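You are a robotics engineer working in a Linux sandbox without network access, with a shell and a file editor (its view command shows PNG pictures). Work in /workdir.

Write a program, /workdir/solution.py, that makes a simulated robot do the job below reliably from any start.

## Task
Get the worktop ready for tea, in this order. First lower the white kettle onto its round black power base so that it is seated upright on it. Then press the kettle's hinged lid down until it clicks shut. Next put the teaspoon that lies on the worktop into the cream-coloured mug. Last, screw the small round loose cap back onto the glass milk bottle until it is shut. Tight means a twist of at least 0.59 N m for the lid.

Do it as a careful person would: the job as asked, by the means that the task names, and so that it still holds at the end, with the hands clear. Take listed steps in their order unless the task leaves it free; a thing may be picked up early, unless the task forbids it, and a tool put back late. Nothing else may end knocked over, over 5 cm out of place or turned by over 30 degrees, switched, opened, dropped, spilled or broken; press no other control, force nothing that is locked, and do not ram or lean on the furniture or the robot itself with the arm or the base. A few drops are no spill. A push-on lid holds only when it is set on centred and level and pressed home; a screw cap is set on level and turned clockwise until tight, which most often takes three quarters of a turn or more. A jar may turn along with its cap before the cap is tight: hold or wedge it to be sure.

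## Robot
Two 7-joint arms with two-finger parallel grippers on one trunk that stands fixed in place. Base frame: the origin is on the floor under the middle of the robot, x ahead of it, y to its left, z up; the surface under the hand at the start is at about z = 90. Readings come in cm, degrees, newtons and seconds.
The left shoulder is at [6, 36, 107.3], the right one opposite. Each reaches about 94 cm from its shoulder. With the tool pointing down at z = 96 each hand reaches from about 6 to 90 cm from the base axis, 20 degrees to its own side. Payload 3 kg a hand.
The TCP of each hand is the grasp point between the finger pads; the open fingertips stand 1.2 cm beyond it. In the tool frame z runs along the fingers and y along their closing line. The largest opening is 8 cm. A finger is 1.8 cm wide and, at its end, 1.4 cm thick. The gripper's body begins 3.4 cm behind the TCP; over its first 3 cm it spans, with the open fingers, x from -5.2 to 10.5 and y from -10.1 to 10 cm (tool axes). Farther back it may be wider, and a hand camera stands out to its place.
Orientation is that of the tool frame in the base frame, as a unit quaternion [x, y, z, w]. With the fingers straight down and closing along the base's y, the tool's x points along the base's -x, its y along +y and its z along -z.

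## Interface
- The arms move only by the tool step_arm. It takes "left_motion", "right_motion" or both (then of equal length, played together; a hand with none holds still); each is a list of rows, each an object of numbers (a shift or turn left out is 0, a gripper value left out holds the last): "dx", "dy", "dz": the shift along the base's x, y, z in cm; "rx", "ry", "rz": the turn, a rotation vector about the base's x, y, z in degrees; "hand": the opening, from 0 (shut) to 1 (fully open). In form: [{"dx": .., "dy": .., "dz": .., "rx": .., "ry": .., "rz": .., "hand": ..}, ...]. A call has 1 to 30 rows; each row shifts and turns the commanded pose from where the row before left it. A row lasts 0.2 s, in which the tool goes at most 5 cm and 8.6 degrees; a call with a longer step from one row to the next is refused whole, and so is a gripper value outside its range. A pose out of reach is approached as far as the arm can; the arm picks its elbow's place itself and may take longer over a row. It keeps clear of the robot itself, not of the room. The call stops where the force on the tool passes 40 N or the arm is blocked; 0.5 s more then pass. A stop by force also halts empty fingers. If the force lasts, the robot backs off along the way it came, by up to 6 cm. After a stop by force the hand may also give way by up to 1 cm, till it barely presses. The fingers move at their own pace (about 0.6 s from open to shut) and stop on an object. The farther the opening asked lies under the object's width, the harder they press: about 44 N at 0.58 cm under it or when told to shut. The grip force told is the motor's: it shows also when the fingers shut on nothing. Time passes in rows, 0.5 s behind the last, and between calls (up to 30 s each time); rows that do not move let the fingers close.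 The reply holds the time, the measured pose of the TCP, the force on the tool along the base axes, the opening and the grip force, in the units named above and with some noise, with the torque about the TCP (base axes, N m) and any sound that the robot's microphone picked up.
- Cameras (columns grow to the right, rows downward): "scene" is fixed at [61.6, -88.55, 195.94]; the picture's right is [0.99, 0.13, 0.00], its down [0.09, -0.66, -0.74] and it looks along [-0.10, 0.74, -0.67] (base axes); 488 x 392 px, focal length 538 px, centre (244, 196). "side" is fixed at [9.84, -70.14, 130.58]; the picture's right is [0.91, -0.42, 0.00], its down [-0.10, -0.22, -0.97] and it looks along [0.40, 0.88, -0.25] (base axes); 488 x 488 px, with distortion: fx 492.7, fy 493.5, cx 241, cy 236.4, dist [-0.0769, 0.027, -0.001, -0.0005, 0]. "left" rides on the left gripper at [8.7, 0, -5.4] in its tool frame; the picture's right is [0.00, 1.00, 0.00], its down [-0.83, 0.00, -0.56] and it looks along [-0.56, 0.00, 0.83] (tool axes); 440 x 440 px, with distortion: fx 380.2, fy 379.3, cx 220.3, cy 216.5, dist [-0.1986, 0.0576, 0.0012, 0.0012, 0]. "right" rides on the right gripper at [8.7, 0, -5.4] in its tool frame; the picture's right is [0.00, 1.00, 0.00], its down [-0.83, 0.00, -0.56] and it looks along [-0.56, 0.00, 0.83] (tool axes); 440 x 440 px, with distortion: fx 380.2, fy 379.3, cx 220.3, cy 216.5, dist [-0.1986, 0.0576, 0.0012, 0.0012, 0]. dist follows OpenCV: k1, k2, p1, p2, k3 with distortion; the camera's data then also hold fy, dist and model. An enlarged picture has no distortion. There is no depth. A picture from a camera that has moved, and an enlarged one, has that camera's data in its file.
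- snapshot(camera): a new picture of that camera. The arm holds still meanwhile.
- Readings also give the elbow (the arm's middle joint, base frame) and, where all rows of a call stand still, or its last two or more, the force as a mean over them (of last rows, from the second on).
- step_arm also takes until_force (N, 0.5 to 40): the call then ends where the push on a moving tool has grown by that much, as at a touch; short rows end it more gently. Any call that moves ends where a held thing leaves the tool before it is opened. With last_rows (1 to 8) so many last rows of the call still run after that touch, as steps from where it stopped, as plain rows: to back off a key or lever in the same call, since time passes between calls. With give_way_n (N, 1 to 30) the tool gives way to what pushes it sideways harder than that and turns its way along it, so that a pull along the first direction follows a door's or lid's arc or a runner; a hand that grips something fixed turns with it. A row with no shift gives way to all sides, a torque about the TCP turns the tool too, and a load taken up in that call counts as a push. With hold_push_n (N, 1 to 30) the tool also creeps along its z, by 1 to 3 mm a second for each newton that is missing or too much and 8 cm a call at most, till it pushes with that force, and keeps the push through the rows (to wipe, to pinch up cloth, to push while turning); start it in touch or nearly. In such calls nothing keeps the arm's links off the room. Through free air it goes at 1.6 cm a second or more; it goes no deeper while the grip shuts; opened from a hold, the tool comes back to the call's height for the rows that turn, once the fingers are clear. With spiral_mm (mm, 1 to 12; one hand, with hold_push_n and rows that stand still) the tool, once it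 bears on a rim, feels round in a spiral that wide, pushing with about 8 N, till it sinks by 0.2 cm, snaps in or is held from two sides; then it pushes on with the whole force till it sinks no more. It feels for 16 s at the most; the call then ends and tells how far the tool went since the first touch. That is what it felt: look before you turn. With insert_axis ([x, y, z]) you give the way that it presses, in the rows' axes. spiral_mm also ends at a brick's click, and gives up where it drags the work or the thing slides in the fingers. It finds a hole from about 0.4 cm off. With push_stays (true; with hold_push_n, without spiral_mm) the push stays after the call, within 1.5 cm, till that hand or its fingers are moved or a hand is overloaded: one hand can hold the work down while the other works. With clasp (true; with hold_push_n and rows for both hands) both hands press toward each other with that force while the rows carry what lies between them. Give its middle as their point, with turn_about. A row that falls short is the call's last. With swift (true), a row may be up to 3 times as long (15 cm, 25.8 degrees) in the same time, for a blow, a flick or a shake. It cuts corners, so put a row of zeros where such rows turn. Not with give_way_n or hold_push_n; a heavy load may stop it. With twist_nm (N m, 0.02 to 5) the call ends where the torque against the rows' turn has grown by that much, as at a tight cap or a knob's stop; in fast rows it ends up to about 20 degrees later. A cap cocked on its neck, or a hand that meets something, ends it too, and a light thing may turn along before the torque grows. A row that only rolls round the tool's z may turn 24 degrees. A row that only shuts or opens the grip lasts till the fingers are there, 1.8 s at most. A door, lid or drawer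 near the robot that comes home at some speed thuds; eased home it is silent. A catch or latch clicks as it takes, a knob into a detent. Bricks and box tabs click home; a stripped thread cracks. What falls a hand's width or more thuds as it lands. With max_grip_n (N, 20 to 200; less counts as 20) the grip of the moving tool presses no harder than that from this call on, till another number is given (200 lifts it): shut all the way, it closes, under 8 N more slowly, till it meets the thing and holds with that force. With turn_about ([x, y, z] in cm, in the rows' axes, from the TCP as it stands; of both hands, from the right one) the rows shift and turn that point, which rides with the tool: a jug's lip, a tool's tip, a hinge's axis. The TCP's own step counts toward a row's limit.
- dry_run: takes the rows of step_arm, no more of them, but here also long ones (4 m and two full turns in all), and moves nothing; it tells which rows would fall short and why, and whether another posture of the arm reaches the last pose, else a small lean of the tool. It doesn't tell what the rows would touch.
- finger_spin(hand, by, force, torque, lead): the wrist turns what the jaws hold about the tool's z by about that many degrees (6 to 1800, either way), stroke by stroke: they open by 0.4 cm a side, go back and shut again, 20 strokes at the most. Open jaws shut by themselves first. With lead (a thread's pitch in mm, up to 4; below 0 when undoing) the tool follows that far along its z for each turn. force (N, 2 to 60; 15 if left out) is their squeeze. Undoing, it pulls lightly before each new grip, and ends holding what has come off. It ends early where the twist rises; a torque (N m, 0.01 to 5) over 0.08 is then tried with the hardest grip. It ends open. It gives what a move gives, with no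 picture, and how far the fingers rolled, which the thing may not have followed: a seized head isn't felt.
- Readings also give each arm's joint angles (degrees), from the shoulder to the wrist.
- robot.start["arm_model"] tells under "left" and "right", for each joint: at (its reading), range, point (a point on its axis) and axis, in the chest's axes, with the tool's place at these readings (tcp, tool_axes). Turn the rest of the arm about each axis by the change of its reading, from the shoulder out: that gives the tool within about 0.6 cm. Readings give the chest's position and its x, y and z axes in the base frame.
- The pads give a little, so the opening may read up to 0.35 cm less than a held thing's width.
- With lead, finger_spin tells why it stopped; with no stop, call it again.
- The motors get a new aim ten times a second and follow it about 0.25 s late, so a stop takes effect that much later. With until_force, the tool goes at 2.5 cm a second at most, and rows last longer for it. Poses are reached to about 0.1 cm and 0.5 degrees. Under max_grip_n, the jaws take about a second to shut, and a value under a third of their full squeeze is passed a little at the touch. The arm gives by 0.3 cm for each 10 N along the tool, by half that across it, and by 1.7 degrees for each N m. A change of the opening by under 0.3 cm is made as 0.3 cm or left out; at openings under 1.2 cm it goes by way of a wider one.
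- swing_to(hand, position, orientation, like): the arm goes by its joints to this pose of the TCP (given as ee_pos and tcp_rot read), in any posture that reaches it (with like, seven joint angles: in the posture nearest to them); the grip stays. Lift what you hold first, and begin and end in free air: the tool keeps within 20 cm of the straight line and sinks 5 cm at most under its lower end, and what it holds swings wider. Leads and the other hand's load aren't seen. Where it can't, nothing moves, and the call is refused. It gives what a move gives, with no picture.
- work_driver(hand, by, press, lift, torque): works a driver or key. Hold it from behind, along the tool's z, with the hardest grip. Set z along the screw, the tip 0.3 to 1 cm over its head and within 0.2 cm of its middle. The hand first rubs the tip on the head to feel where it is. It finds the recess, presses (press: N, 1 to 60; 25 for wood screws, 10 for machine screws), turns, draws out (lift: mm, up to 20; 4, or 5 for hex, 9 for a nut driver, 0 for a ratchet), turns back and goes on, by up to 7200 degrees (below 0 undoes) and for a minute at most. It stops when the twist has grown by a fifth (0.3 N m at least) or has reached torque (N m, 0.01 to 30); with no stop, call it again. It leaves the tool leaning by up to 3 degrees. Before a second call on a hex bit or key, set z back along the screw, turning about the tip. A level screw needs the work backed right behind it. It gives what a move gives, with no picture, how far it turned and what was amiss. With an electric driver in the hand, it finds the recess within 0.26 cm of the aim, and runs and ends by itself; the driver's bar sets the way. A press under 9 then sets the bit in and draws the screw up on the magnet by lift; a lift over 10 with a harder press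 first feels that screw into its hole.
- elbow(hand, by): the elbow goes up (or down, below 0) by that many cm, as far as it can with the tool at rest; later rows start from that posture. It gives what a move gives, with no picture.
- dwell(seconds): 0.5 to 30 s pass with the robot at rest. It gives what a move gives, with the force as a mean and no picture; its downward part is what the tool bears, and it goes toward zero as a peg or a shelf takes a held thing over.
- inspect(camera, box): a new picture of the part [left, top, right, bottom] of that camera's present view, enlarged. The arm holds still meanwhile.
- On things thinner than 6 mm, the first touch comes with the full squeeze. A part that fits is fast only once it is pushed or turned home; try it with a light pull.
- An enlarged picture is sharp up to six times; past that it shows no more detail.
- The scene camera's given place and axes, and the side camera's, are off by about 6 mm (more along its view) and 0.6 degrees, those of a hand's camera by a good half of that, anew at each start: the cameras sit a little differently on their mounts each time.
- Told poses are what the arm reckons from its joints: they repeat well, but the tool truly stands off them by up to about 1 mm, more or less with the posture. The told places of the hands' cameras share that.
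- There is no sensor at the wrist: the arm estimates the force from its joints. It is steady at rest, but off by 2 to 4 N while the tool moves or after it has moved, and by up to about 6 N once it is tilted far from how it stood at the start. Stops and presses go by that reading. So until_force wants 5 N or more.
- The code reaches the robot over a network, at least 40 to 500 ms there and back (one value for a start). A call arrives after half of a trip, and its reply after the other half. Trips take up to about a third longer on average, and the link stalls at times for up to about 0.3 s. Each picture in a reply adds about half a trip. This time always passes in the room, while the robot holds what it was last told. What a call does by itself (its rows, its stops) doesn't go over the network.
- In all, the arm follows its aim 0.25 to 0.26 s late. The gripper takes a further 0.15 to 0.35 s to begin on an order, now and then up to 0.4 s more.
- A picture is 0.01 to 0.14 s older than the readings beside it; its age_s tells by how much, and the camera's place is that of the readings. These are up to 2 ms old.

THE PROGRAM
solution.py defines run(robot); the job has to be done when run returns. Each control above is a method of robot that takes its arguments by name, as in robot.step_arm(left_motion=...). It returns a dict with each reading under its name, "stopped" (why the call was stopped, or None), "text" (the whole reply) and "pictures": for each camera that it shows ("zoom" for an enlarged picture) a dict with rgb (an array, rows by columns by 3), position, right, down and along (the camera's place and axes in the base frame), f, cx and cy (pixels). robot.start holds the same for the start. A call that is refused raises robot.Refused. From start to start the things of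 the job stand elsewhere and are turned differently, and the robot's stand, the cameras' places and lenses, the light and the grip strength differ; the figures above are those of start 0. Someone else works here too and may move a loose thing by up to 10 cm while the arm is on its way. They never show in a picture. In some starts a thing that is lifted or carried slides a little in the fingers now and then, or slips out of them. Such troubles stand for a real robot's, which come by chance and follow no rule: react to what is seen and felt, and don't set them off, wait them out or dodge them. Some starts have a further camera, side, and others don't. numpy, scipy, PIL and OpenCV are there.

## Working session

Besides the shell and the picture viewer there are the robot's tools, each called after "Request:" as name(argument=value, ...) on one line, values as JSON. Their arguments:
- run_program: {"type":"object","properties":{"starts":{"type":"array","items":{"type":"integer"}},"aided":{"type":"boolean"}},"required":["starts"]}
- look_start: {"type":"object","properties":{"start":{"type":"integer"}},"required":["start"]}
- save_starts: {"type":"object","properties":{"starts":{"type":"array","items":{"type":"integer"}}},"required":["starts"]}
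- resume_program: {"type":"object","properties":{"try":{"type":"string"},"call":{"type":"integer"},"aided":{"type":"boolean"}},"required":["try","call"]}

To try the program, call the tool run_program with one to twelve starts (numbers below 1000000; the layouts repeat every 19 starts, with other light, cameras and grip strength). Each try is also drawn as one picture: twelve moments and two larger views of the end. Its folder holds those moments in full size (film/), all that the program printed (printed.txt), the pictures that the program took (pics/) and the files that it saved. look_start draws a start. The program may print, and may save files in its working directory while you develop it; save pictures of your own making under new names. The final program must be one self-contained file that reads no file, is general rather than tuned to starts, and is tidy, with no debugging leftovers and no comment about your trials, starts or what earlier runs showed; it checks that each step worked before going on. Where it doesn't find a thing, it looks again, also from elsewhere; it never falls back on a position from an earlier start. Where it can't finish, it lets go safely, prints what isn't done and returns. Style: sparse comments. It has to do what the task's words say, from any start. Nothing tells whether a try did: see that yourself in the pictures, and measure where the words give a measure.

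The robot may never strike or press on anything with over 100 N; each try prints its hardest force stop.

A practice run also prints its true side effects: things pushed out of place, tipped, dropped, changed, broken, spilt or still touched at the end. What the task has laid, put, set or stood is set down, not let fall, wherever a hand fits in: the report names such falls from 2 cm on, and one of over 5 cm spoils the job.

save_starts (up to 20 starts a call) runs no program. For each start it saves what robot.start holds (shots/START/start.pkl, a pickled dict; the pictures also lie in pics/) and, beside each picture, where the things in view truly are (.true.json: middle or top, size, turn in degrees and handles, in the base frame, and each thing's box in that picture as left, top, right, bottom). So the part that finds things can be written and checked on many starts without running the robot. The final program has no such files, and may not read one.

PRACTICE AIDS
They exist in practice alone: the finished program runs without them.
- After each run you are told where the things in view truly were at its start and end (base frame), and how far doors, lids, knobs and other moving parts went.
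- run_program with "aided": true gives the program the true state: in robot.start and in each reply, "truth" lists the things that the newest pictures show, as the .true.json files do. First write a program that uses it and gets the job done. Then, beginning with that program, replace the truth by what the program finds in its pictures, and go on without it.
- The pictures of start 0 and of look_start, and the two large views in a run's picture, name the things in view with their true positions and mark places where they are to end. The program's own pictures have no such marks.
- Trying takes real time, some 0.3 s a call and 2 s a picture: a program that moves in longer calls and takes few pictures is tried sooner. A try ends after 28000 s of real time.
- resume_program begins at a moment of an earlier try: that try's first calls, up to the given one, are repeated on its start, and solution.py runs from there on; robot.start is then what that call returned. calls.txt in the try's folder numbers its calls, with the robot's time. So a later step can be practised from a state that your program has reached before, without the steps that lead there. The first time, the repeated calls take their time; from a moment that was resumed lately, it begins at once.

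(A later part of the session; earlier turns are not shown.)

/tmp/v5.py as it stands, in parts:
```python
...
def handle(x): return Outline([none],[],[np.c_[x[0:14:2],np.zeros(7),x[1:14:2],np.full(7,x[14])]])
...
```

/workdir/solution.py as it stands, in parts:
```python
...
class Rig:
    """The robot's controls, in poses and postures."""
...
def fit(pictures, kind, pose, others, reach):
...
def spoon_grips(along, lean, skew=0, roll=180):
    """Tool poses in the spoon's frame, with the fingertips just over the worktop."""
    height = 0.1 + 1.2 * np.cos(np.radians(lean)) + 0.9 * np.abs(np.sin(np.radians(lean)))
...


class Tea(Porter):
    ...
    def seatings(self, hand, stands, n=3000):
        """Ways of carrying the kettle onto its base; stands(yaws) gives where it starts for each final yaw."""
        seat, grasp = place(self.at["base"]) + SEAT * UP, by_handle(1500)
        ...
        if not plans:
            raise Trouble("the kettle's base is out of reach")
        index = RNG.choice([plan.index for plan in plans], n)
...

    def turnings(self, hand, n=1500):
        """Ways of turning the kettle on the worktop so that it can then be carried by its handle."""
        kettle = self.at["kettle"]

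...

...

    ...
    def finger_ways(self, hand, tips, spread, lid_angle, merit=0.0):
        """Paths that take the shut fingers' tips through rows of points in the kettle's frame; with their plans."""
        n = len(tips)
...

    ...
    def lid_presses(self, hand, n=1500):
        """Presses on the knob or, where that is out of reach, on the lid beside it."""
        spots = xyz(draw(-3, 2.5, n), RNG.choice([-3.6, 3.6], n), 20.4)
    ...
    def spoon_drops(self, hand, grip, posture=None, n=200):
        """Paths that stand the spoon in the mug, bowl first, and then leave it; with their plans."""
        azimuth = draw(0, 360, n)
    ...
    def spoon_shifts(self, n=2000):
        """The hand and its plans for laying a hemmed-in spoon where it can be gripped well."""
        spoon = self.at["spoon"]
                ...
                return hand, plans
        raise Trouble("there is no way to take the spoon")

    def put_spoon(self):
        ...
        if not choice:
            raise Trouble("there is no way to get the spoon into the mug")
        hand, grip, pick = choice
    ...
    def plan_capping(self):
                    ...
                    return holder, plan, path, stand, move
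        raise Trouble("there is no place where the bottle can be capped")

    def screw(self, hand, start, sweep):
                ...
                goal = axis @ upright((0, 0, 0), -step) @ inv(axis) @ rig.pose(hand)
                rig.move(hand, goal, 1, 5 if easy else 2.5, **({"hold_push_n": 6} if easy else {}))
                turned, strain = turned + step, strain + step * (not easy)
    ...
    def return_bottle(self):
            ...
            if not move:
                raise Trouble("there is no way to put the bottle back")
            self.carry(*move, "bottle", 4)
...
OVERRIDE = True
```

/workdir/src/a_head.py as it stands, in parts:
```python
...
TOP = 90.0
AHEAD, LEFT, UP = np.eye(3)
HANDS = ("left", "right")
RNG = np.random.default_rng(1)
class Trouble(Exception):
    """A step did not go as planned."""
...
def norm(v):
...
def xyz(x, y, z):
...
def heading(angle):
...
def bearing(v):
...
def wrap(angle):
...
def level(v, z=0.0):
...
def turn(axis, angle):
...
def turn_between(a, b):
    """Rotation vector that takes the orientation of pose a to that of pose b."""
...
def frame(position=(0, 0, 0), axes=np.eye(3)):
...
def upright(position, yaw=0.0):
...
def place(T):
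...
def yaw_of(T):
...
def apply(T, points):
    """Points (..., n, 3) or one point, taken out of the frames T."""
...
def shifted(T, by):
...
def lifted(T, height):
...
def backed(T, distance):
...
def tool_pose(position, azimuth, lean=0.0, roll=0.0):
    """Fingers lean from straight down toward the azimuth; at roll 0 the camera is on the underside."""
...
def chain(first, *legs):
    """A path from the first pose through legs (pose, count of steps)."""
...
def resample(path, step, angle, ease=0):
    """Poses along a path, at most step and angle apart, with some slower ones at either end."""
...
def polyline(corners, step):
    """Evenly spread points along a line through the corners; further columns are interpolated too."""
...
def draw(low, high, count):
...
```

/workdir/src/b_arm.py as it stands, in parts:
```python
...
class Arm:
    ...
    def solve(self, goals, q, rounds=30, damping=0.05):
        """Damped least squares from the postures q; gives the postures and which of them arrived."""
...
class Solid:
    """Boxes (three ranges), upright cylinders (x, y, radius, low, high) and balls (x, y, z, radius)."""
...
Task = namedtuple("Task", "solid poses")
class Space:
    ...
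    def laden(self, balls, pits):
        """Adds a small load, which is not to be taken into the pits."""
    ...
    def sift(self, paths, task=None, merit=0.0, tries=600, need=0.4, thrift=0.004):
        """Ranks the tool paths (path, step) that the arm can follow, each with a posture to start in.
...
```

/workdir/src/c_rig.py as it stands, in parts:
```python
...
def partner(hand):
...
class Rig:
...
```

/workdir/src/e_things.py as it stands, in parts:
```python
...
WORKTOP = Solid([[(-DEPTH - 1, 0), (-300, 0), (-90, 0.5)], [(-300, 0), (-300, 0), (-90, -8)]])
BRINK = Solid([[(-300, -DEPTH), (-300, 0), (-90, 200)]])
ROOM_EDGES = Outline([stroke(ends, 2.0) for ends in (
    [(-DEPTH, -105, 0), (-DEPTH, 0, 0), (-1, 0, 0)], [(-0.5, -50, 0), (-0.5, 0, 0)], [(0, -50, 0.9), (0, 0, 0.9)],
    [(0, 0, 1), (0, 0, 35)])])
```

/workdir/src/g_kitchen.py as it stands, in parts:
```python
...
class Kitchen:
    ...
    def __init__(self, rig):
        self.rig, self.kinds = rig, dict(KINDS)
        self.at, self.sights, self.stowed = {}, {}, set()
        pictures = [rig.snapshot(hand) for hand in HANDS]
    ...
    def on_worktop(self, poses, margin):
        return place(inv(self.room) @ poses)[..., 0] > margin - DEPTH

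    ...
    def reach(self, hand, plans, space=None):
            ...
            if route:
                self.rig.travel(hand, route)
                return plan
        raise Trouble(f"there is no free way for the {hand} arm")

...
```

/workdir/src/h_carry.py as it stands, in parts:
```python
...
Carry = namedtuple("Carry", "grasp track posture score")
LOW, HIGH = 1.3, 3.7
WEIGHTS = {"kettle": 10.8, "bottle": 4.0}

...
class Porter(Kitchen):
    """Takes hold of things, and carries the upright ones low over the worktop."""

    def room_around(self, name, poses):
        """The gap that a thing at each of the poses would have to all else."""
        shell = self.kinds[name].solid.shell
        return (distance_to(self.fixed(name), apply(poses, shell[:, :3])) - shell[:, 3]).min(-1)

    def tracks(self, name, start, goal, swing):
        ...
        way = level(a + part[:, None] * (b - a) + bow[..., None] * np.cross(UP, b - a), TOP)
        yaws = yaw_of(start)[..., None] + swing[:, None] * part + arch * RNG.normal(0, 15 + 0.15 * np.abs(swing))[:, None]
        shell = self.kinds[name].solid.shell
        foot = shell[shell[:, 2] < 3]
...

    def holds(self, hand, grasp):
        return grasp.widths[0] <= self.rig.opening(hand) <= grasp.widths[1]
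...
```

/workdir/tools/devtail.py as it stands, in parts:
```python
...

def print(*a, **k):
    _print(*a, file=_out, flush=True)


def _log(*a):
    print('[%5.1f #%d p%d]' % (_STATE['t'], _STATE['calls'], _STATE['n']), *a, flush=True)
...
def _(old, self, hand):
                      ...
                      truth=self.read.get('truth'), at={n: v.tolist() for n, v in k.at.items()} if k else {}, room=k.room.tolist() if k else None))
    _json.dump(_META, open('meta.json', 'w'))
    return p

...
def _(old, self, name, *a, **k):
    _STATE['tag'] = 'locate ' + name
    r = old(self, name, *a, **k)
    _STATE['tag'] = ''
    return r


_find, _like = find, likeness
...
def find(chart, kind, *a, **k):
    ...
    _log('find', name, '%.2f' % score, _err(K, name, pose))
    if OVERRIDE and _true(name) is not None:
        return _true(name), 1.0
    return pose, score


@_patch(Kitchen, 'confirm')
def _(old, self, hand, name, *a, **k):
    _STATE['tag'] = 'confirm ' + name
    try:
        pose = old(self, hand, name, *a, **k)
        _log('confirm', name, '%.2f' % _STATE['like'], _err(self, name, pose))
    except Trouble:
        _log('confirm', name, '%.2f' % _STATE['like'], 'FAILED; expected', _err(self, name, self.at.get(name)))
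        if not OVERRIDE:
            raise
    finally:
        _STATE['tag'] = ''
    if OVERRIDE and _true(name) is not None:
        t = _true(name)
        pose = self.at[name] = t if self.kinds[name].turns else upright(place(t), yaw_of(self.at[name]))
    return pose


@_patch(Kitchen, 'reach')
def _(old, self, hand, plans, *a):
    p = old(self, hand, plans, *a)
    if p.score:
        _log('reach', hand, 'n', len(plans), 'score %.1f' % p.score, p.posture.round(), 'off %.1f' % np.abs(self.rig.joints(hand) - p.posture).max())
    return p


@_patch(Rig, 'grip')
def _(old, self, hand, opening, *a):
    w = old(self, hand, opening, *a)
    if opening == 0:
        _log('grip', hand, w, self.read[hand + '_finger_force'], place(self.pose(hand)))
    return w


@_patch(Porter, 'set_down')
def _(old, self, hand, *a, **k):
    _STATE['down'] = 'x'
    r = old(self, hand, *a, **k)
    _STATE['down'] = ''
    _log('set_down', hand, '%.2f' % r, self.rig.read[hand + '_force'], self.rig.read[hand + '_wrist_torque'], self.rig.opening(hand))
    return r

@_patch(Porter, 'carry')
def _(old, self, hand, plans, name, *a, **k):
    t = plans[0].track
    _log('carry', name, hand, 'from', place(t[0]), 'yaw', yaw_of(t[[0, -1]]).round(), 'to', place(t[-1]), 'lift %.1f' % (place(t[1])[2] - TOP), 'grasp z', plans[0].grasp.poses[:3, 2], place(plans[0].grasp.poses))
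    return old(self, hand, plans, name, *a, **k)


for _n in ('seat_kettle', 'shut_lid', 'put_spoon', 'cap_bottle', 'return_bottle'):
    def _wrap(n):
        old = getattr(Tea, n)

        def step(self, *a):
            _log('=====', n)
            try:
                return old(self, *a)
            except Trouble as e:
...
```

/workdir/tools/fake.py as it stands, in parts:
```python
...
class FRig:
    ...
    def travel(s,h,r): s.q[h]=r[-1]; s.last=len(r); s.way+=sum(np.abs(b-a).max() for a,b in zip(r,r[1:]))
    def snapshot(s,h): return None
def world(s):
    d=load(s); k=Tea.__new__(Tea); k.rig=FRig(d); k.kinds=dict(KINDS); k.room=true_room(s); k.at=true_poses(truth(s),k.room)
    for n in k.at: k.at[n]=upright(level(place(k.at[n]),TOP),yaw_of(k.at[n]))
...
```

```bash
cd /workdir; python3 - <<'EOF'
import re
p='src/h_carry.py'; s=open(p).read()
s=s[:s.index("    def holds(self, hand, grasp):")]
s=s.replace('''        yaws = yaw_of(start)[..., None] + swing[:, None] * part + arch * RNG.normal(0, 15 + 0.15 * np.abs(swing))[:, None]
''','''        lead = RNG.normal(0, 15 + 0.15 * np.abs(swing)) * self.kinds[name].turns
        yaws = yaw_of(start)[..., None] + swing[:, None] * part + lead[:, None] * arch
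''')
s=s.replace('''    """Takes hold of things, and carries the upright ones low over the worktop."""

''','''    """Takes hold of things, and carries the upright ones low over the worktop."""

    def __init__(self, rig):
        super().__init__(rig)
        self.origins = {}

''')
s+='''    def has_hold(self, hand, grasp):
        return grasp.widths[0] <= self.rig.opening(hand) <= grasp.widths[1]

    def check_hold(self, hand, name, grasp):
        if not self.has_hold(hand, grasp):
            raise Trouble(f"the {hand} hand does not hold the {name}")

    def set_down(self, hand, name, tool):
        """Lowers the hand at the tool pose until it bears; tells how far above that pose this was."""
        self.rig.glide(hand, lifted(tool, -1.0), 0.2, until_force=max(5.0, WEIGHTS.get(name, 0) + 2.5))
        return place(self.rig.pose(hand))[2] - place(tool)[2]

    def stand(self, hand, name, tool):
        """Sets a thing down; one that hangs askew is left to right itself in a loosened grip."""
        height = self.set_down(hand, name, tool)
        if height > ASKEW:
            self.rig.glide(hand, tool, 0.2, until_force=18, max_grip_n=20)
        return height

    @contextmanager
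    def gripping(self, hand, name, grasp):
        """Closes in on a standing thing, looking as it goes, and grips it; in the end lets go and backs away."""
        rig, waiting, depth = self.rig, self.rig.pose(hand), None
        try:
            for distances in ([6, 4], [2, 0]):
                tool = self.confirm(name, rig.snapshot(hand)) @ grasp.poses
                rig.move(hand, np.array([backed(tool, distance) for distance in distances]), until_force=8)
            depth = 8
            rig.grip(hand, 0)
            self.check_hold(hand, name, grasp)
            yield
        finally:
            rig.grip(hand, grasp.opening)
            rig.glide(hand, backed(rig.pose(hand), depth) if depth else waiting, 1.5, ease=3)

    def carry(self, hand, name, plans, land=None):
        """Carries a thing in short legs; if it slides or is held up, it is stood on the nearest free spot of its way."""
        rig = self.rig
        if not plans:
            raise Trouble(f"there is no way to carry the {name}")
        rig.grip(hand, plans[0].grasp.opening)
        grasp, track, *_ = self.reach(hand, plans)
        with self.gripping(hand, name, grasp):
            track = rebased(track, self.origins.setdefault(name, self.at[name]) if False else self.at[name])
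            self.origins.setdefault(name, track[0])
            held, width = inv(track[0]) @ rig.pose(hand), rig.opening(hand)
            way = np.concatenate([track[1:2], resample(track[1:-1], 1.8, 8)])
            haven, passed, weights, slid = track[0], [way[0]], [], False
            try:
                for leg in np.split(way, range(1, len(way), 3)):
                    rig.move(hand, lifted(leg, 2.5 * slid) @ held, 1.5, 5.0, ease=2)
                    passed.extend(leg)
                    weights.append(rig.weight(hand))
                    slid |= abs(rig.opening(hand) - width) > 0.25 or np.median(weights) - weights[-1] > 4.5
                    if place(leg[-1])[2] < TOP + LOW + 0.1:
                        haven, passed = lifted(leg[-1], -LOW), [leg[-1]]
                        if slid:
                            raise Trouble(f"the {name} slid in the fingers")
                self.note(name, track[-1])
                return (land or self.stand)(hand, name, track[-1] @ held)
            except Trouble:
                if self.has_hold(hand, grasp):
                    rig.glide(hand, np.array(passed[::-1]) @ held, 1.5, 5.0, ease=2)
                    self.stand(hand, name, haven @ held)
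                pose = rig.pose(hand) @ inv(held)
                self.note(name, upright(level(place(pose), place(haven)[2]), yaw_of(pose)))
                raise

    def rise(self, hand):
        """Takes the hand straight up to the height at which it last waited; tells whether it got there."""
        tool = self.rig.pose(hand)
        return not self.rig.glide(hand, lifted(tool, max(0.1, self.waited[hand] - place(tool)[2])), 1.0, until_force=8)

    def bring(self, hand, name, held, plans):
        """Takes a small thing to a plan's posture, not over the basin or off the worktop; gives that plan."""
        if not self.rise(hand):
            raise Trouble(f"the {name} does not come free")
        shell = self.kinds[name].solid.shell
        pits = [(self.room, BRINK)] + [(pose, OVER_BASIN) for other, pose in self.at.items() if other == "basin"]
        return self.reach(hand, plans, self.space(hand).laden(np.c_[apply(inv(held), shell[:, :3]), shell[:, 3]], pits))

    @contextmanager
    def holding(self, hand, name, grasp, plans):
        """Grips a small flat thing and gives the tool's pose in its frame; after trouble it is laid down again."""
        rig = self.rig
        rig.grip(hand, grasp.opening)
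        plan = self.reach(hand, plans)
        pose, held = self.confirm(name, rig.snapshot(hand)), grasp.poses[plan.index]
        tool = pose @ held
        try:
            rig.move(hand, np.array([lifted(tool, 7), lifted(tool, 0.8)]), until_force=8)
            self.set_down(hand, name, tool)
            rig.move(hand, lifted(rig.pose(hand), 0.12))
            rig.grip(hand, 0)
            self.check_hold(hand, name, grasp)
            del self.at[name]
            yield inv(pose) @ rig.pose(hand)
        except Trouble:
            if self.has_hold(hand, grasp):
                with suppress(Trouble):
                    self.bring(hand, name, held, [plan])
                    self.note(name, pose)
                here = rig.pose(hand)
                rig.glide(hand, lifted(here, place(tool)[2] - 0.5 - place(here)[2]), 0.3, until_force=5)
            rig.grip(hand, grasp.opening)
            self.rise(hand)
            raise
'''
s=s.replace("            track = rebased(track, self.origins.setdefault(name, self.at[name]) if False else self.at[name])\n","            track = rebased(track, self.at[name])\n")
s=s.replace("LOW, HIGH = 1.3, 3.7\n","LOW, HIGH, ASKEW = 1.3, 3.7, 0.9\n")
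open(p,'w').write(s)

p='src/e_things.py'; s=open(p).read()
s=s.replace('''BRINK = Solid([[(-300, -DEPTH), (-300, 0), (-90, 200)]])
''','''BRINK = Solid([[(-300, -DEPTH), (-300, 0), (-90, 200)]])
OVER_BASIN = Solid([[(-16, 16), (-18, 18), (0, 200)]])
''')
open(p,'w').write(s)

p='src/g_kitchen.py'; s=open(p).read()
s=s.replace("self.at, self.sights, self.stowed = {}, {}, set()","self.at, self.sights, self.waited, self.stowed = {}, {}, {}, set()")
s=s.replace('''                self.rig.travel(hand, route)
''','''                self.rig.travel(hand, route)
                self.waited[hand] = place(self.rig.pose(hand))[2]
''')
open(p,'w').write(s)
EOF
cat > src/i_job.py <<'EOF'


# ---------------------------------------------------------------- the job

SEAT, CAP_REST, CAP_HOLD, TIGHT = 1.7, 18.4, 1.35, 0.59
SPOON_OPENING, SPOON_WIDTHS = 3.0, (0.08, 1.4)
CAP_OPENING, CAP_WIDTHS = 5.6, (3.9, 4.6)
CAPPING_ROOM = Solid(cylinders=[*KINDS["bottle"].solid.cylinders,
                                (0, 0, 5, 18.8, 23), (0, 0, 12, 22.5, 34), (0, 0, 8, 34, 60)])


def spoon_grips(along, lean, skew=0, roll=180):
    """Tool poses in the spoon's frame, with the fingertips just over the worktop."""
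    height = 0.1 + 1.2 * np.cos(np.radians(lean)) + 0.9 * np.abs(np.sin(np.radians(lean)))
    return tool_pose(xyz(along, 0, height), skew, lean, roll)


class Tea(Porter):
    """The steps of the job; each may be begun anew after trouble."""

    # ------------------------------------------------------------ kettle

    def seatings(self, hand, stands, n=3000):
        """Ways of carrying the kettle onto its base; stands(yaws) gives where it starts for each final yaw."""
        seat, grasp = place(self.at["base"]) + SEAT * UP, by_handle(1500)
        ends = upright(seat, yaw_of(self.room) + 180 + draw(-110, 110, 1500))[:, None]
        tools = (ends @ grasp.poses[:, None])[:, 0]
        plans = self.space(hand, "kettle", opening=grasp.opening).sift(
            chain(backed(tools, 8), (tools, 2)), Task(self.kinds["kettle"].solid, ends))
        if not plans:
            raise Trouble("the kettle's base is out of reach")
        index = RNG.choice([plan.index for plan in plans], n)
        yaws = yaw_of(ends[index, 0])
        starts = stands(yaws)
        swing = either_way(yaws - yaw_of(starts))
        track = self.tracks("kettle", starts, seat, swing)
        return self.carries(hand, "kettle", grasp._replace(poses=grasp.poses[index]), track, -0.004 * np.abs(swing))

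    def turnings(self, hand, n=1500):
        """Ways of turning the kettle on the worktop so that it can then be carried by its handle."""
        kettle = self.at["kettle"]

        def free(poses):
            return (self.room_around("kettle", poses) > 2.5) & self.on_worktop(poses, 9)

        def stands(yaws):
            shifts = level(RNG.normal(0, 7, (4, len(yaws), 3)))
            poses = upright(place(kettle) + shifts, yaws + RNG.normal(0, 50, len(yaws)))
            return poses[np.argmax([free(row) for row in poses], 0), np.arange(len(yaws))]

        onward = list(itertools.islice((plan for plan in self.seatings(hand, stands) if free(plan.track[0])), 30))
        if not onward:
            return []
        goals = np.resize([plan.track[0] for plan in onward], (n, 4, 4))
        swing = either_way(yaw_of(goals) - yaw_of(kettle))
        track = self.tracks("kettle", kettle, place(goals), swing)
        merit = np.resize([plan.score for plan in onward], n) - 0.008 * np.abs(swing)
        return (self.carries(hand, "kettle", by_handle(n), track, merit)
                or self.carries(hand, "kettle", by_rim(n), track, merit))

    def feel_for_seat(self, hand, name, tool):
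        """Lowers the kettle onto its base; where it bears early, it feels round for the recess. Tells whether it is in."""
        heights = [self.stand(hand, name, tool)]
        if not 0.15 < heights[0] <= ASKEW:
            return -0.8 < heights[0] <= 0.15
        tools = shifted(tool, np.vstack([[0, 0, 0], 1.3 * heading(np.arange(0, 360, 60))]))

        def probe(pose):
            self.rig.move(hand, np.array([lifted(self.rig.pose(hand), 1.2), lifted(pose, 1.6)]), 0.5, ease=1)
            return self.set_down(hand, name, pose)

        for pose in tools[1:]:
            heights.append(probe(pose))
            if heights[-1] <= 0.15:
                return True
        if np.ptp(heights) < 0.3:
            raise Trouble("the base's recess is not to be felt")
        return probe(tools[np.argmin(heights)]) < max(heights) - 0.25

    def seat_kettle(self):
        self.survey()
        if "base" not in self.stowed:
            self.locate("base")
        self.locate("kettle")
        hand = self.hands_for(place(self.at["base"]))[0]
        plans = self.seatings(hand, lambda _: self.at["kettle"])
        if not plans:
            self.carry(hand, "kettle", self.turnings(hand))
            self.locate("kettle")
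            plans = self.seatings(hand, lambda _: self.at["kettle"])
        seated = self.carry(hand, "kettle", plans, self.feel_for_seat)
        self.stowed |= {"kettle", "base"}
        self.locate("kettle")
        if not seated or norm(level(place(self.at["kettle"]) - place(self.at["base"]))) > 1.5:
            raise Trouble("the kettle is not seated on its base")

    # ------------------------------------------------------------ lid

    def finger_ways(self, hand, tips, spread, lid_angle, merit=0.0):
        """Paths that take the shut fingers' tips through rows of points in the kettle's frame; with their plans."""
        n = len(tips)
        axes = tool_pose((0, 0, 0), 180 + draw(-spread, spread, n), draw(15, 78, n), draw(0, 360, n))[:, None, :3, :3]
        paths = self.at["kettle"] @ backed(frame(tips, axes), 1.0)
        task = Task(kettle_kind(lid_angle).solid, self.at["kettle"])
        return paths, self.space(hand, "kettle", opening=0).sift(paths, task, merit, 1200, thrift=0.02)

    def lid_pushes(self, hand):
        return self.finger_ways(hand, np.tile(polyline([(13, 0, 28.6), (4, 0, 28.6)], 3), (800, 1, 1)), 100, 55)

    def lid_presses(self, hand, n=1500):
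        """Presses on the knob or, where that is out of reach, on the lid beside it."""
        spots = xyz(draw(-3, 2.5, n), RNG.choice([-3.6, 3.6], n), 20.4)
        spots[::3] = apply(lid_frame(0), KNOB)
        return self.finger_ways(hand, spots[:, None] + np.outer([5, 2.5, 0], UP), 180, 0, spots[:, 2] - 0.3 * spots[:, 0])

    def shut_lid(self):
        rig, hand, shut = self.rig, self.hands_for(place(self.at["kettle"]))[0], kettle_kind(0)
        rig.grip(hand, 0)
        if self.kinds["kettle"] is KINDS["kettle"]:
            paths, plans = self.lid_pushes(hand)
            path = paths[self.reach(hand, plans).index]
            rig.glide(hand, path, 0.5, until_force=7)
            rig.move(hand, path[0])
            if marked([self.look_at("kettle", 24)], shut.marks, self.at["kettle"], self.room) < 0.5:
                raise Trouble("the kettle's lid is still up")
            self.kinds["kettle"] = shut
        paths, plans = self.lid_presses(hand)
        path = paths[self.reach(hand, plans).index]
        pressed = rig.glide(hand, lifted(path[-1], -1), 0.3, until_force=7 if rig.clicks else 20)
        rig.move(hand, path[0])
        if not pressed:
            raise Trouble("the kettle's lid is not to be felt")

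    # ------------------------------------------------------------ spoon

    def spoon_picks(self, hand, spoons, grips, merit=0.0):
        paths = chain(lifted(spoons @ grips, 11), (spoons @ grips, 3))
        task = Task(KINDS["spoon"].solid, spoons[..., None, :, :])
        return self.space(hand, "spoon", opening=SPOON_OPENING).sift(paths, task, merit)

    def spoon_drops(self, hand, held, posture=None, n=200):
        """Paths that stand the spoon in the mug, bowl first, and then leave it; with their plans."""
        azimuth = draw(0, 360, n)
        tips = frame(place(self.at["mug"]) + 1.2 * heading(azimuth) + 0.6 * UP,
                     turn(UP, azimuth) @ turn(LEFT, draw(70, 82, n)))
        tools = tips @ frame(-SPOON_TIP) @ held
        paths = chain(lifted(tools, 12), (tools, 4), (lifted(backed(tools, 4), 5), 2))
        space = self.space(hand, "spoon", "mug", opening=SPOON_OPENING, posture=posture)
        return paths, space.sift(paths, self.task("mug"), thrift=0.015)

    def plan_spoon(self, n=600):
        """The hand, its grasp and its plans for picking the spoon up so that it can go into the mug."""
        along, lean = draw(-5, -3, n), draw(0, 45, n)
        grasp = Grasp(spoon_grips(along, lean), SPOON_OPENING, SPOON_WIDTHS)
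        merit, options = -0.03 * np.abs(lean - 25) - 0.4 * np.abs(along + 3.6), []
        self.park(*HANDS)
        for hand in HANDS:
            for pick in self.spoon_picks(hand, self.at["spoon"], grasp.poses, merit)[:40:4]:
                drops = self.spoon_drops(hand, grasp.poses[pick.index], pick.posture)[1]
                options += [(pick.score + drop.score, hand, pick) for drop in drops[:1]]
        options.sort(key=lambda option: -option[0])
        return options and (options[0][1], grasp, [pick for _, hand, pick in options if hand == options[0][1]])

    def spoon_shifts(self, n=2000):
        """The hand and its plans for laying a hemmed-in spoon where it can be gripped well."""
        spoon = self.at["spoon"]
        goals = upright(place(spoon) + level(RNG.normal(0, 12, (n, 3))), draw(0, 360, n))
        goals = goals[(self.room_around("spoon", goals) > 4) & self.on_worktop(goals, 10)]
        for hand in self.hands_for(place(spoon)):
            plans = self.spoon_picks(hand, goals, spoon_grips(-3.6, 25))[:40]
            if plans:
                ends, skew = np.resize(goals[[plan.index for plan in plans]], (n, 4, 4)), draw(-35, 35, n)
                grips = lifted(spoon_grips(draw(-2, 1.5, n), draw(-55, 55, n), skew, RNG.choice([0, 180], n)), 0.2)
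                track = self.tracks("spoon", spoon, place(ends), wrap(yaw_of(ends) - yaw_of(spoon) - skew))
                plans = self.carries(hand, "spoon", Grasp(grips, 4.0, SPOON_WIDTHS), track, -0.03 * np.abs(skew))
            if plans:
                return hand, plans
        raise Trouble("there is no way to take the spoon")

    def aim_spoon(self, hand, grasp, held):
        """Brings the spoon over the mug, seeing how it sits in the fingers; gives the path that takes it in."""
        rig = self.rig
        for _ in range(4):
            paths, plans = self.spoon_drops(hand, held)
            path = paths[self.bring(hand, "spoon", held, plans).index]
            self.check_hold(hand, "spoon", grasp)
            planned = apply(path[4] @ inv(held), SPOON_TIP)
            held, score = spoon_in_hand(rig.snapshot(hand), rig.pose(hand), held, rig.opening(hand) < 0.35)
            miss = planned - apply(path[4] @ inv(held), SPOON_TIP)
            if score > 0.12 and norm(miss) < 1.5:
                return shifted(path, miss)
            if score <= 0.12:
                break
        raise Trouble("the spoon does not sit well in the fingers")

    def spoon_is_in_mug(self):
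        return any(spoon_in_mug(self.look_at("mug", distance), self.at["mug"]) > 0.2 for distance in (24, 28, 32))

    def insert_spoon(self):
        rig = self.rig
        self.locate("spoon")
        choice = self.plan_spoon()
        if not choice:
            hand, plans = self.spoon_shifts()
            self.carry(hand, "spoon", plans)
            self.locate("spoon")
            choice = self.plan_spoon()
        if not choice:
            raise Trouble("there is no way to get the spoon into the mug")
        hand, grasp, picks = choice
        with self.holding(hand, "spoon", grasp, picks) as held:
            path = self.aim_spoon(hand, grasp, held)
            rig.move(hand, np.array([path[0], lifted(path[4], 1.5)]), 1.0, until_force=6)
            self.confirm("mug", rig.snapshot(hand))
            if self.set_down(hand, "spoon", path[4]) < -0.9:
                raise Trouble("the mug's bottom is not to be felt")
            rig.grip(hand, SPOON_OPENING)
            rig.move(hand, path[5:], 1.0, ease=2)

    def put_spoon(self):
        self.survey()
        self.locate("mug")
        if "spoon" in self.at:
            self.kinds["mug"] = KINDS["mug"]
            self.insert_spoon()
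        self.kinds["mug"] = mug_kind(True)
        if not self.spoon_is_in_mug():
            raise Trouble("the spoon is not in the mug")
        self.stowed.add("spoon")

    # ------------------------------------------------------------ bottle

    def body_grips(self, hand, stands, merit):
        """Tool poses at which a hand holds the bottle's body at each of the stands, with their plans."""
        n = len(stands)
        tools = backed(tool_pose(place(lifted(stands, draw(5, 7.5, n))), draw(0, 360, n), draw(82, 91, n), 180), 0.6)
        space, task = self.space(hand, "bottle", opening=8), Task(CAPPING_ROOM, stands[:, None])
        return tools, space.sift(chain(backed(tools, 9), (tools, 3)), task, merit, 1500)

    def cap_picks(self, hand, **setting):
        grasp = Grasp(tool_pose(CAP_HOLD * UP, np.arange(0, 360, 10.0)), 6.5, CAP_WIDTHS)
        tools = self.at["cap"] @ grasp.poses
        space = self.space(hand, "cap", "bottle", opening=grasp.opening, **setting)
        return grasp, space.sift(chain(lifted(tools, 10), (tools, 3)), self.task("cap"), thrift=0.015)

    def twists(self, hand, stand, **setting):
        """Sweeps by which a hand can turn the cap clockwise after it has come down on the bottle, with their plans."""
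        sweeps, rolls = (grid.ravel() for grid in np.meshgrid([310, 260, 160], np.arange(0, 360, 10.0)))
        heights = CAP_REST + CAP_HOLD + np.r_[5, 2.5, np.zeros(17)]
        turned = np.outer(sweeps, np.r_[0, 0, np.linspace(0, 1, 17)])
        paths = tool_pose(place(stand) + heights[:, None] * UP, rolls[:, None] - turned)
        space = self.space(hand, "bottle", "cap", opening=CAP_OPENING, **setting)
        return sweeps, space.sift(paths, merit=0.01 * sweeps, thrift=0.01)

    def bottle_moves(self, goal, leeway=0.0, n=500):
        """The hand and its plans for carrying the bottle to a point, or within some leeway of it."""
        misses = draw(0, leeway, n)
        goals = goal + misses[:, None] * heading(draw(0, 360, n))
        for hand in self.hands_for((place(self.at["bottle"]) + goal) / 2):
            track = self.tracks("bottle", self.at["bottle"], goals, np.zeros(n))
            plans = self.carries(hand, "bottle", by_neck(n), track, -misses)
            if plans:
                break
        return hand, plans

    def plan_capping(self, n=1200):
        """The hand, grasp and plan for holding the bottle where the other can cap it; and how the bottle gets there."""
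        bottle = self.at["bottle"]
        stands = upright(apply(self.room, xyz(draw(6 - DEPTH, -44, n), draw(-100, -20, n), 0)), yaw_of(bottle))
        stands = np.concatenate([stands[self.room_around("bottle", stands) > 3], np.tile(bottle, (80, 1, 1))])
        stands = stands[norm(place(stands) - place(self.at["cap"])) > 13]
        way, options = norm(place(stands) - place(bottle)), []
        for holder in HANDS:
            tools, plans = self.body_grips(holder, stands, 3.0 * (way < 0.1) - 0.03 * way)
            best = {plan.index: plan for plan in plans[::-1]}
            options += [(holder, plan, tools[plan.index]) for plan in best.values()]
        for holder, plan, tool in sorted(options, key=lambda option: -option[1].score)[:60]:
            stand, capper = stands[plan.index], partner(holder)
            beside = self.rig.arms[holder].solve(tool[None], plan.posture[None])[0][0]
            if (self.twists(capper, stand, beside=beside)[1]
                    and self.cap_picks(capper, beside=beside, extra=[(stand, KINDS["bottle"].solid)])[1]):
                move = self.bottle_moves(place(stand)) if way[plan.index] > 0.1 else None
                if not move or move[1]:
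                    return holder, Grasp(inv(stand) @ tool, 8, (6.5, 7.6)), plan, move
        raise Trouble("there is no place where the bottle can be capped")

    def screw(self, hand, sweep):
        """Turns the cap in strokes until the wrist feels it tight; tells how far it turned, and the greatest twist."""
        rig, axis = self.rig, frame(place(self.at["bottle"]))
        twists, turned, strained = [], 0, 0

        def about_bottle(angles):
            return axis @ upright((0, 0, 0), angles) @ inv(axis) @ rig.pose(hand)

        while turned < 900 and strained < 90:
            easy = len(twists) < 4 or max(twists[-3:]) - np.median(twists[:8]) < 0.25
            step = min(15 if easy else 5, sweep - turned % sweep)
            rig.move(hand, about_bottle(-step), 1, 5 if easy else 2.5, **({"hold_push_n": 6} if easy else {}))
            turned, strained = turned + step, strained + step * (not easy)
            twists.append(rig.twist(hand))
            if twists[-1] - np.median(twists[:8]) > TIGHT + 0.25:
                break
            if turned % sweep == 0:
                rig.grip(hand, CAP_OPENING)
                rig.move(hand, about_bottle(np.linspace(0, sweep, 9)[1:]), 1, 8)
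                rig.grip(hand, 0)
        if turned < 160:
            rig.move(hand, about_bottle(np.linspace(0, turned, 9)[1:]), 1, 5)
            raise Trouble("the cap sits cocked on the neck")
        return max(twists) - np.median(twists[:8])

    def cap_is_held(self, picture, cap):
        """Whether a picture shows the cap level at its pose in the fingers, or a little lower."""
        return max(likeness([picture], KINDS["cap"], lifted(cap, -sunk), []) for sunk in np.arange(0, 0.9, 0.1)) > SURE

    def screw_cap_on(self, hand):
        """Picks the cap up, sets it on the bottle and screws it down; tells the twist that it took."""
        rig, plans = self.rig, self.twists(hand, self.at["bottle"])[1]
        if not plans:
            raise Trouble("there is no way to turn the cap")
        grasp, plans = self.cap_picks(hand, posture=plans[0].posture, extra=self.placed(*set(self.at) - {"bottle"}))
        with self.holding(hand, "cap", grasp, plans) as held:
            held = inv(fit([rig.snapshot(hand)], KINDS["cap"], rig.pose(hand) @ inv(held), [])) @ rig.pose(hand)
            sweeps, plans = self.twists(hand, self.at["bottle"])
            sweep = sweeps[self.bring(hand, "cap", held, plans).index]
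            picture, cap = rig.snapshot(hand), rig.pose(hand) @ inv(held)
            if not (self.has_hold(hand, grasp) and self.cap_is_held(picture, cap)):
                raise Trouble("the cap does not sit well in the fingers")
            tool = shifted(rig.pose(hand), place(self.confirm("bottle", picture)) + CAP_REST * UP - place(cap))
            rig.move(hand, np.array([lifted(tool, 4), lifted(tool, 2)]), 1.0, until_force=6)
            height = self.set_down(hand, "cap", tool)
            if not -0.6 < height < 1.0:
                raise Trouble("the cap does not meet the bottle's mouth")
            if height > 0.2:
                rig.grip(hand, 5.0)
                rig.move(hand, tool, 0.3, until_force=6)
                rig.grip(hand, 0)
            twist = self.screw(hand, sweep)
            rig.grip(hand, CAP_OPENING)
            self.rise(hand)
        return twist

    def cap_bottle(self):
        rig = self.rig
        self.survey()
        self.locate("cap")
        self.locate("bottle")
        self.park(*HANDS)
        holder, grasp, plan, move = self.plan_capping()
        if move:
            self.carry(move[0], "bottle", move[1])
            self.park(partner(holder))
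        rig.grip(holder, grasp.opening)
        self.reach(holder, [plan])
        with self.gripping(holder, "bottle", grasp):
            twist = self.screw_cap_on(partner(holder))
            self.kinds["bottle"] = bottle_kind(True)
            self.stowed.add("cap")
        if twist < TIGHT + 0.05:
            raise Trouble("the cap is not tight")

    def return_bottle(self):
        """Puts the bottle back where it was taken from, if it had to be moved."""
        if "bottle" in self.origins:
            self.survey()
            self.locate("bottle")
            home = place(self.origins["bottle"])
            if norm(place(self.at["bottle"]) - home) > 3:
                self.park(*HANDS)
                hand, plans = self.bottle_moves(home, 2.5)
                self.carry(hand, "bottle", plans)
                self.locate("bottle")

    def stand_clear(self):
        self.park(*HANDS)


def achieved(step, attempts=8):
    for _ in range(attempts):
        try:
            step()
            return True
        except Trouble as trouble:
            print(f"{step.__name__}: {trouble}")
    return False


def run(robot):
    tea = Tea(Rig(robot))
    job = {"seat the kettle on its base": tea.seat_kettle, "shut the kettle's lid": tea.shut_lid,
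           "put the teaspoon into the mug": tea.put_spoon, "screw the cap onto the bottle": tea.cap_bottle}
    tidying = {"put the bottle back": tea.return_bottle, "take the hands clear": tea.stand_clear}
    undone = list(itertools.dropwhile(lambda words: achieved(job[words]), job))
    undone += [words for words, step in tidying.items() if not achieved(step)]
    print("Not done: " + "; ".join(undone) if undone else "All done.")
EOF
python3 - <<'EOF'
p='/workdir/tools/devtail.py'; s=open(p).read()
a=s.index("@_patch(Kitchen, 'confirm')"); b=s.index("@_patch(Kitchen, 'reach')")
s=s[:a]+'''@_patch(Kitchen, 'confirm')
def _(old, self, name, picture):
    _META[-1]['tag'] = 'confirm ' + name
    before = _err(self, name, self.at.get(name))
    try:
        pose = old(self, name, picture)
        _log('confirm', name, '%.2f' % _STATE['like'], _err(self, name, pose))
    except Trouble:
        _log('confirm', name, '%.2f' % _STATE['like'], 'FAILED; expected', before)
        raise
    return pose


_sih, _sim, _marked = spoon_in_hand, spoon_in_mug, marked


def spoon_in_hand(picture, tool, held, rolled):
    _META[-1]['tag'] = 'inhand'
    h, score = _sih(picture, tool, held, rolled)
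    t = _T.get('teaspoon')
    _log('spoon_in_hand %.2f' % score, 'rolled', rolled, 'pitch %.0f' % norm(turn_between(held, h)), 'shift', place(h) - place(held),
         'centre', apply(tool @ inv(h), [0, 0, 0.7]), t and (t['centre'], t.get('tilt')))
    return h, score


def spoon_in_mug(picture, mug):
    _META[-1]['tag'] = 'inmug'
    score = _sim(picture, mug)
    _log('spoon_in_mug %.2f' % score)
    return score


def marked(pictures, marks, poses, room):
    r = _marked(pictures, marks, poses, room)
    if _STATE.get('step') == 'shut_lid':
        _log('lid marked %.2f' % r)
    return r


@_patch(Tea, 'cap_is_held')
def _(old, self, picture, cap):
    _META[-1]['tag'] = 'capheld'
    t = _T.get('lid')
    _log('cap_is_held', np.array([likeness([picture], KINDS["cap"], lifted(cap, -s), []) for s in np.arange(0, 0.9, 0.1)]), _err(self, 'cap', cap))
    return old(self, picture, cap)


@_patch(Tea, 'screw')
def _(old, self, hand, sweep):
    _STATE['tw'] = []
    try:
        r = old(self, hand, sweep)
        _log('screwed %.2f' % r, 'sweep', sweep, 'z %.2f' % place(self.rig.pose(hand))[2])
        return r
    finally:
        _log('twists', _STATE['tw'])


@_patch(Rig, 'twist')
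def _(old, self, hand):
    _STATE['tw'].append(old(self, hand))
    return old(self, hand)


@_patch(Rig, 'weight')
def _(old, self, hand):
    t = _T.get(_NAMES[_STATE['carry']])
    _STATE['legs'].append('%.0f:%.1f/%.2f%s' % (10 * (place(self.pose(hand))[2] - _STATE['z']), old(self, hand), self.opening(hand), '/%d' % t.get('tilt', 0) if self.read.get('truth') and t else ''))
    return old(self, hand)


'''+s[b:]
s=s.replace("_log('grip', hand, w,","_STATE['z'] = place(self.pose(hand))[2]\n        _log('grip', hand, self.opening(hand),")
a=s.index("@_patch(Porter, 'carry')"); b=s.index("for _n in (")
s=s[:a]+'''@_patch(Porter, 'carry')
def _(old, self, hand, name, plans, *a, **k):
    if plans:
        t = plans[0].track
        _log('carry', name, hand, 'from', place(t[0]), 'yaw', yaw_of(t[[0, -1]]).round(), 'to', place(t[-1]), 'lift %.1f %.1f' % (place(t[1])[2] - TOP, place(t)[:, 2].max() - TOP), 'open', plans[0].grasp.opening)
    _STATE['carry'], _STATE['legs'] = name, []
    try:
        return old(self, hand, name, plans, *a, **k)
    finally:
        _log('legs', *_STATE['legs'])


'''+s[b:]
s=s.replace("            _log('=====', n)\n","            _log('=====', n)\n            _STATE['step'] = n\n")
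s=s.replace("'cap_bottle', 'return_bottle'):","'cap_bottle', 'return_bottle', 'stand_clear'):")
s=s.replace("""    if OVERRIDE and _true(name) is not None:
        return _true(name), 1.0
""","")
s=s.replace("""def print(*a, **k):
    _print(*a, file=_out, flush=True)
""","""def print(*a, **k):
    _print(*a, file=_out, flush=True)
    if not str(a[0]).startswith('['):
        _print(*[str(x)[:100] for x in a])
""")
s=s.replace("""    _STATE['tag'] = 'locate ' + name
    r = old(self, name, *a, **k)
    _STATE['tag'] = ''
    return r
""","""    _STATE['tag'] = 'locate ' + name
    try:
        return old(self, name, *a, **k)
    finally:
        _STATE['tag'] = ''
""")
s=s.replace("    _json.dump(_META, open('meta.json', 'w'))\n    return p","    return p")
s+='''

_run = run


def run(robot):
    try:
        _run(robot)
    finally:
        _log('end; cpu %.0f' % _time.process_time())
        _json.dump(_META, open('meta.json', 'w'))
'''
open(p,'w').write(s)
p='/workdir/tools/fake.py'; s=open(p).read()
s=s.replace("k.kinds=dict(KINDS);","k.kinds=dict(KINDS); k.sights={}; k.waited={}; k.origins={}; k.stowed=set();")
s=s.replace("    def snapshot(s,h): return None","    def snapshot(s,h): return None\n    def glide(s,*a,**k): return None")
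open(p,'w').write(s)
EOF
cat tools/core.py; head -5 tools/vz.py
cat > tools/plan.py <<'EOF'
"""offline planning feasibility"""
import sys; sys.path.insert(0,'/workdir/tools')
from fake import *
import multiprocessing as mp
def one(s):
    out=[]; P=lambda *a: out.append(' '.join(map(str,a)))
    k=world(s); t=time.time(); k.park(*HANDS); P(s,'|')
    def lifts(p): return 'lift %s'%(place(p[0].track[1:-1])[:,2]-90).round().astype(int)
    try:
        h='left'; p=k.seatings(h,lambda _:k.at['kettle']); P('seat',len(p))
        if not p:
            p=k.turnings(h); P('turn',len(p),p[0].grasp.opening,'%.1f'%p[0].score,lifts(p)); k.reach(h,p); k.at['kettle']=p[0].track[-1]; p=k.seatings(h,lambda _:k.at['kettle']); P('seat',len(p))
        k.reach(h,p); P('%.1f'%p[0].score,lifts(p),'%.0fs |'%(time.time()-t)); k.at['kettle']=p[0].track[-1]; k.park(h)
        p=k.seatings(h,lambda _:k.at['kettle']); P('reseat',len(p))
        P('lid',len(k.lid_pushes(h)[1]),len(k.lid_presses(h)[1]),'|'); k.kinds['kettle']=kettle_kind(0)
    except (Trouble,IndexError) as e: P('KETTLE FAIL',e)
    t=time.time()
    try:
        r=k.plan_spoon()
        if not r:
            hand,p=k.spoon_shifts(); P('SHIFT',hand,len(p),'%.1f'%p[0].score); k.at['spoon']=p[0].track[-1]@upright((0,0,0),bearing(p[0].grasp.poses[:3,1]*np.sign(p[0].grasp.poses[1,1]))-90); r=k.plan_spoon()
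        hand,grasp,picks=r; k.rig.w[hand]=3; pick=k.reach(hand,picks); held=grasp.poses[pick.index]; del k.at['spoon']; k.rig.w[hand]=.7; k.rig.way=0
        k.bring(hand,'spoon',held,k.spoon_drops(hand,held)[1]); P('spoon',hand,'%.1f'%pick.score,'way %d/%d'%(k.rig.way,k.rig.last),'%.0fs |'%(time.time()-t))
    except (Trouble,ValueError) as e: P('SPOON FAIL',e)
    k.at.pop('spoon',0); k.park(*HANDS); k.kinds['mug']=mug_kind(True); t=time.time()
    try:
        home=k.at['bottle']; holder,grasp,plan,move=k.plan_capping(); P('cap',holder,'%.1f'%plan.score,move and (move[0],len(move[1]),lifts(move[1])))
        if move: k.at['bottle']=move[1][0].track[-1]
        k.rig.w[holder]=8; k.reach(holder,[plan]); k.rig.q[holder]=k.rig.arms[holder].solve((k.at['bottle']@grasp.poses)[None],plan.posture[None])[0][0]; h=partner(holder)
        plans=k.twists(h,k.at['bottle'])[1]; g,plans=k.cap_picks(h,posture=plans[0].posture,extra=k.placed(*set(k.at)-{'bottle'})); k.rig.w[h]=6.5
        pick=k.reach(h,plans); del k.at['cap']; k.rig.w[h]=4.2; sw,plans=k.twists(h,k.at['bottle']); k.rig.way=0; pl=k.bring(h,'cap',g.poses[pick.index],plans)
        P('sweep',sw[pl.index],'way %d/%d'%(k.rig.way,k.rig.last),'%.0fs'%(time.time()-t))
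    except (Trouble,IndexError) as e: P('CAP FAIL',e)
    return ' '.join(out)
if __name__=='__main__':
    with mp.Pool(2) as pool:
        for r in pool.imap(one,list(map(int,sys.argv[1:]))): print(r,flush=True)
EOF
export OMP_NUM_THREADS=1 OPENBLAS_NUM_THREADS=1; time python3 tools/plan.py $(seq 0 18)
```

```text
import glob
for _f in sorted(glob.glob('/workdir/src/*.py')):
    exec(compile(open(_f).read(),_f,'exec'),globals())
import sys; sys.path.insert(0,'/workdir/tools')
from core import *
from grid import grid
import pickle,json,glob,time
np.set_printoptions(precision=2,suppress=True,linewidth=200)
0 | seat 0 turn 53 4.0 2.1 lift [1 1 1 1 1 1 1 1 1 1 1 1] seat 222 1.4 lift [1 1 1 1 1 1 4 4 4 4 4 4] 33s | reseat 659 lid 438 209 | spoon right 5.5 way 68/3 7s | cap right 1.8 ('right', 214, 'lift [1 1 1 1 1 1 1 1 1 1 1 1]') sweep 260 way 86/3 8s
1 | seat 0 turn 48 4.0 2.0 lift [1 1 1 1 1 1 1 1 1 1 1 1] seat 89 0.6 lift [1 1 1 1 1 1 4 4 4 4 4 4] 36s | reseat 263 lid 337 199 | spoon right 5.5 way 73/3 6s | cap left 2.6 ('left', 383, 'lift [8 8 8 8 8 8 8 8 8 8 8 8]') sweep 160 way 47/4 5s
2 | seat 0 turn 296 4.0 1.9 lift [1 1 1 1 1 1 1 1 1 1 1 1] seat 226 1.7 lift [1 1 1 1 1 1 1 4 4 4 4 4] 35s | reseat 446 lid 491 386 | spoon right 3.8 way 76/3 6s | cap left 2.2 ('left', 343, 'lift [1 1 1 1 1 1 1 1 1 1 1 1]') sweep 260 way 98/4 6s
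3 | seat 0 turn 29 4.0 2.6 lift [1 1 1 1 1 1 1 1 1 1 1 1] seat 234 0.8 lift [1 1 1 1 1 4 4 4 4 4 4 4] 35s | reseat 378 lid 295 162 | spoon right 5.3 way 63/4 6s | cap left 2.3 ('left', 278, 'lift [1 1 1 1 1 1 1 1 1 1 1 1]') sweep 160 way 80/4 5s
4 | seat 14 -2.4 lift [1 1 4 4 4 4 4 4 4 4 4 4] 6s | reseat 572 lid 438 273 | spoon right 4.1 way 123/4 6s | cap left 2.8 ('right', 391, 'lift [1 1 1 1 1 1 1 1 1 1 1 1]') sweep 260 way 65/3 5s
5 | seat 0 turn 76 4.0 -3.4 lift [4 4 1 1 1 1 1 1 1 1 1 1] seat 38 -3.3 lift [1 1 4 4 4 4 4 4 4 4 4 4] 21s | reseat 373 lid 539 603 | spoon left 5.5 way 60/2 6s | cap right 1.8 ('left', 316, 'lift [1 1 1 1 1 1 1 1 1 1 1 1]') sweep 160 way 47/4 5s
6 | seat 0 turn 508 4.0 4.2 lift [1 1 1 1 1 1 1 1 1 1 1 1] seat 66 1.7 lift [1 1 1 1 1 1 4 4 4 4 4 4] 35s | reseat 238 lid 374 194 | spoon right 5.6 way 79/4 8s | cap right 2.4 ('right', 230, 'lift [1 1 1 1 1 1 1 1 1 1 1 1]') sweep 260 way 31/5 6s
7 | seat 182 1.6 lift [1 1 1 1 1 1 1 4 4 4 4 4] 9s | reseat 273 lid 155 16 | SHIFT right 682 3.7 spoon right 5.5 way 59/2 8s | cap left 5.4 None sweep 260 way 84/4 3s
8 | seat 0 turn 15 4.0 0.9 lift [1 1 1 1 1 1 1 1 1 1 1 1] seat 51 -0.8 lift [1 1 1 1 4 4 4 4 4 4 4 4] 33s | reseat 298 lid 91 234 | spoon left 5.2 way 61/3 8s | cap left 2.3 ('right', 162, 'lift [1 1 1 1 1 1 1 1 1 1 1 1]') sweep 310 way 130/2 4s
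9 | seat 267 1.6 lift [1 1 1 1 1 1 1 4 4 4 4 4] 9s | reseat 788 lid 293 129 | spoon right 4.8 way 71/3 7s | cap left 2.8 ('right', 316, 'lift [1 1 1 1 1 1 1 1 1 1 1 1]') sweep 260 way 70/3 5s
10 | seat 405 1.8 lift [1 1 1 1 1 1 1 4 4 4 4 4] 10s | reseat 879 lid 258 92 | spoon left 5.2 way 80/4 7s | cap left 3.1 ('right', 617, 'lift [1 1 1 1 1 1 1 1 1 1 1 1]') sweep 260 way 100/4 6s
11 | seat 0 turn 33 4.0 -0.7 lift [1 1 1 1 1 1 1 1 1 1 1 1] seat 41 -2.7 lift [1 1 1 4 4 4 4 4 4 4 4 4] 27s | reseat 300 lid 76 113 | spoon right 5.5 way 63/5 6s | cap left 2.4 ('right', 240, 'lift [1 1 1 1 1 1 1 1 1 1 1 1]') sweep 260 way 67/3 6s
12 | seat 0 turn 235 4.0 4.0 lift [1 1 1 1 1 1 1 1 1 1 1 1] seat 190 0.7 lift [1 1 1 4 4 4 4 4 4 4 4 4] 40s | reseat 780 lid 106 120 | spoon right 3.6 way 62/3 7s | cap left 2.6 ('right', 311, 'lift [1 1 1 1 1 1 1 1 1 1 1 1]') sweep 260 way 84/4 5s
13 | seat 314 1.4 lift [1 1 1 1 1 1 1 4 4 4 4 4] 8s | reseat 504 lid 76 122 | spoon right 5.5 way 65/4 4s | cap left 1.7 ('right', 295, 'lift [1 1 1 1 1 1 1 1 1 1 1 1]') sweep 260 way 49/5 7s
14 | seat 0 turn 182 4.0 4.2 lift [1 1 1 1 1 1 1 1 1 1 1 1] seat 191 2.0 lift [1 1 1 1 1 1 1 4 4 4 4 4] 23s | reseat 559 lid 267 226 | SHIFT right 249 1.1 spoon right 5.4 way 75/3 9s | cap left 1.8 ('right', 258, 'lift [1 1 1 1 1 1 1 1 1 1 1 1]') sweep 260 way 60/3 8s
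15 | seat 220 0.9 lift [1 1 1 1 4 4 4 4 4 4 4 4] 8s | reseat 420 lid 753 487 | spoon left 3.0 way 119/2 3s | cap right 2.1 ('left', 554, 'lift [1 1 1 1 1 1 1 1 1 1 1 1]') sweep 260 way 23/3 6s
16 | seat 126 0.8 lift [1 1 1 1 1 1 4 4 4 4 4 4] 6s | reseat 656 lid 361 321 | spoon left 2.8 way 73/4 8s | cap right 1.8 ('left', 249, 'lift [1 1 1 1 1 1 1 1 1 1 1 1]') sweep 260 way 83/4 6s
17 | seat 289 1.8 lift [1 1 1 1 1 1 1 4 4 4 4 4] 8s | reseat 560 lid 460 362 | spoon left 5.5 way 76/3 8s | cap right 1.9 ('left', 207, 'lift [1 1 1 4 4 4 4 4 4 4 1 1]') CAP FAIL there is no free way for the right arm
18 | seat 116 -10.4 lift [8 8 8 8 8 8 8 8 8 8 8 8] 9s | reseat 263 lid 318 196 | spoon left 4.7 way 62/4 4s | cap left 6.4 None sweep 260 way 96/3 3s
real	6m33.618s
user	11m38.951s
sys	1m0.177s
```

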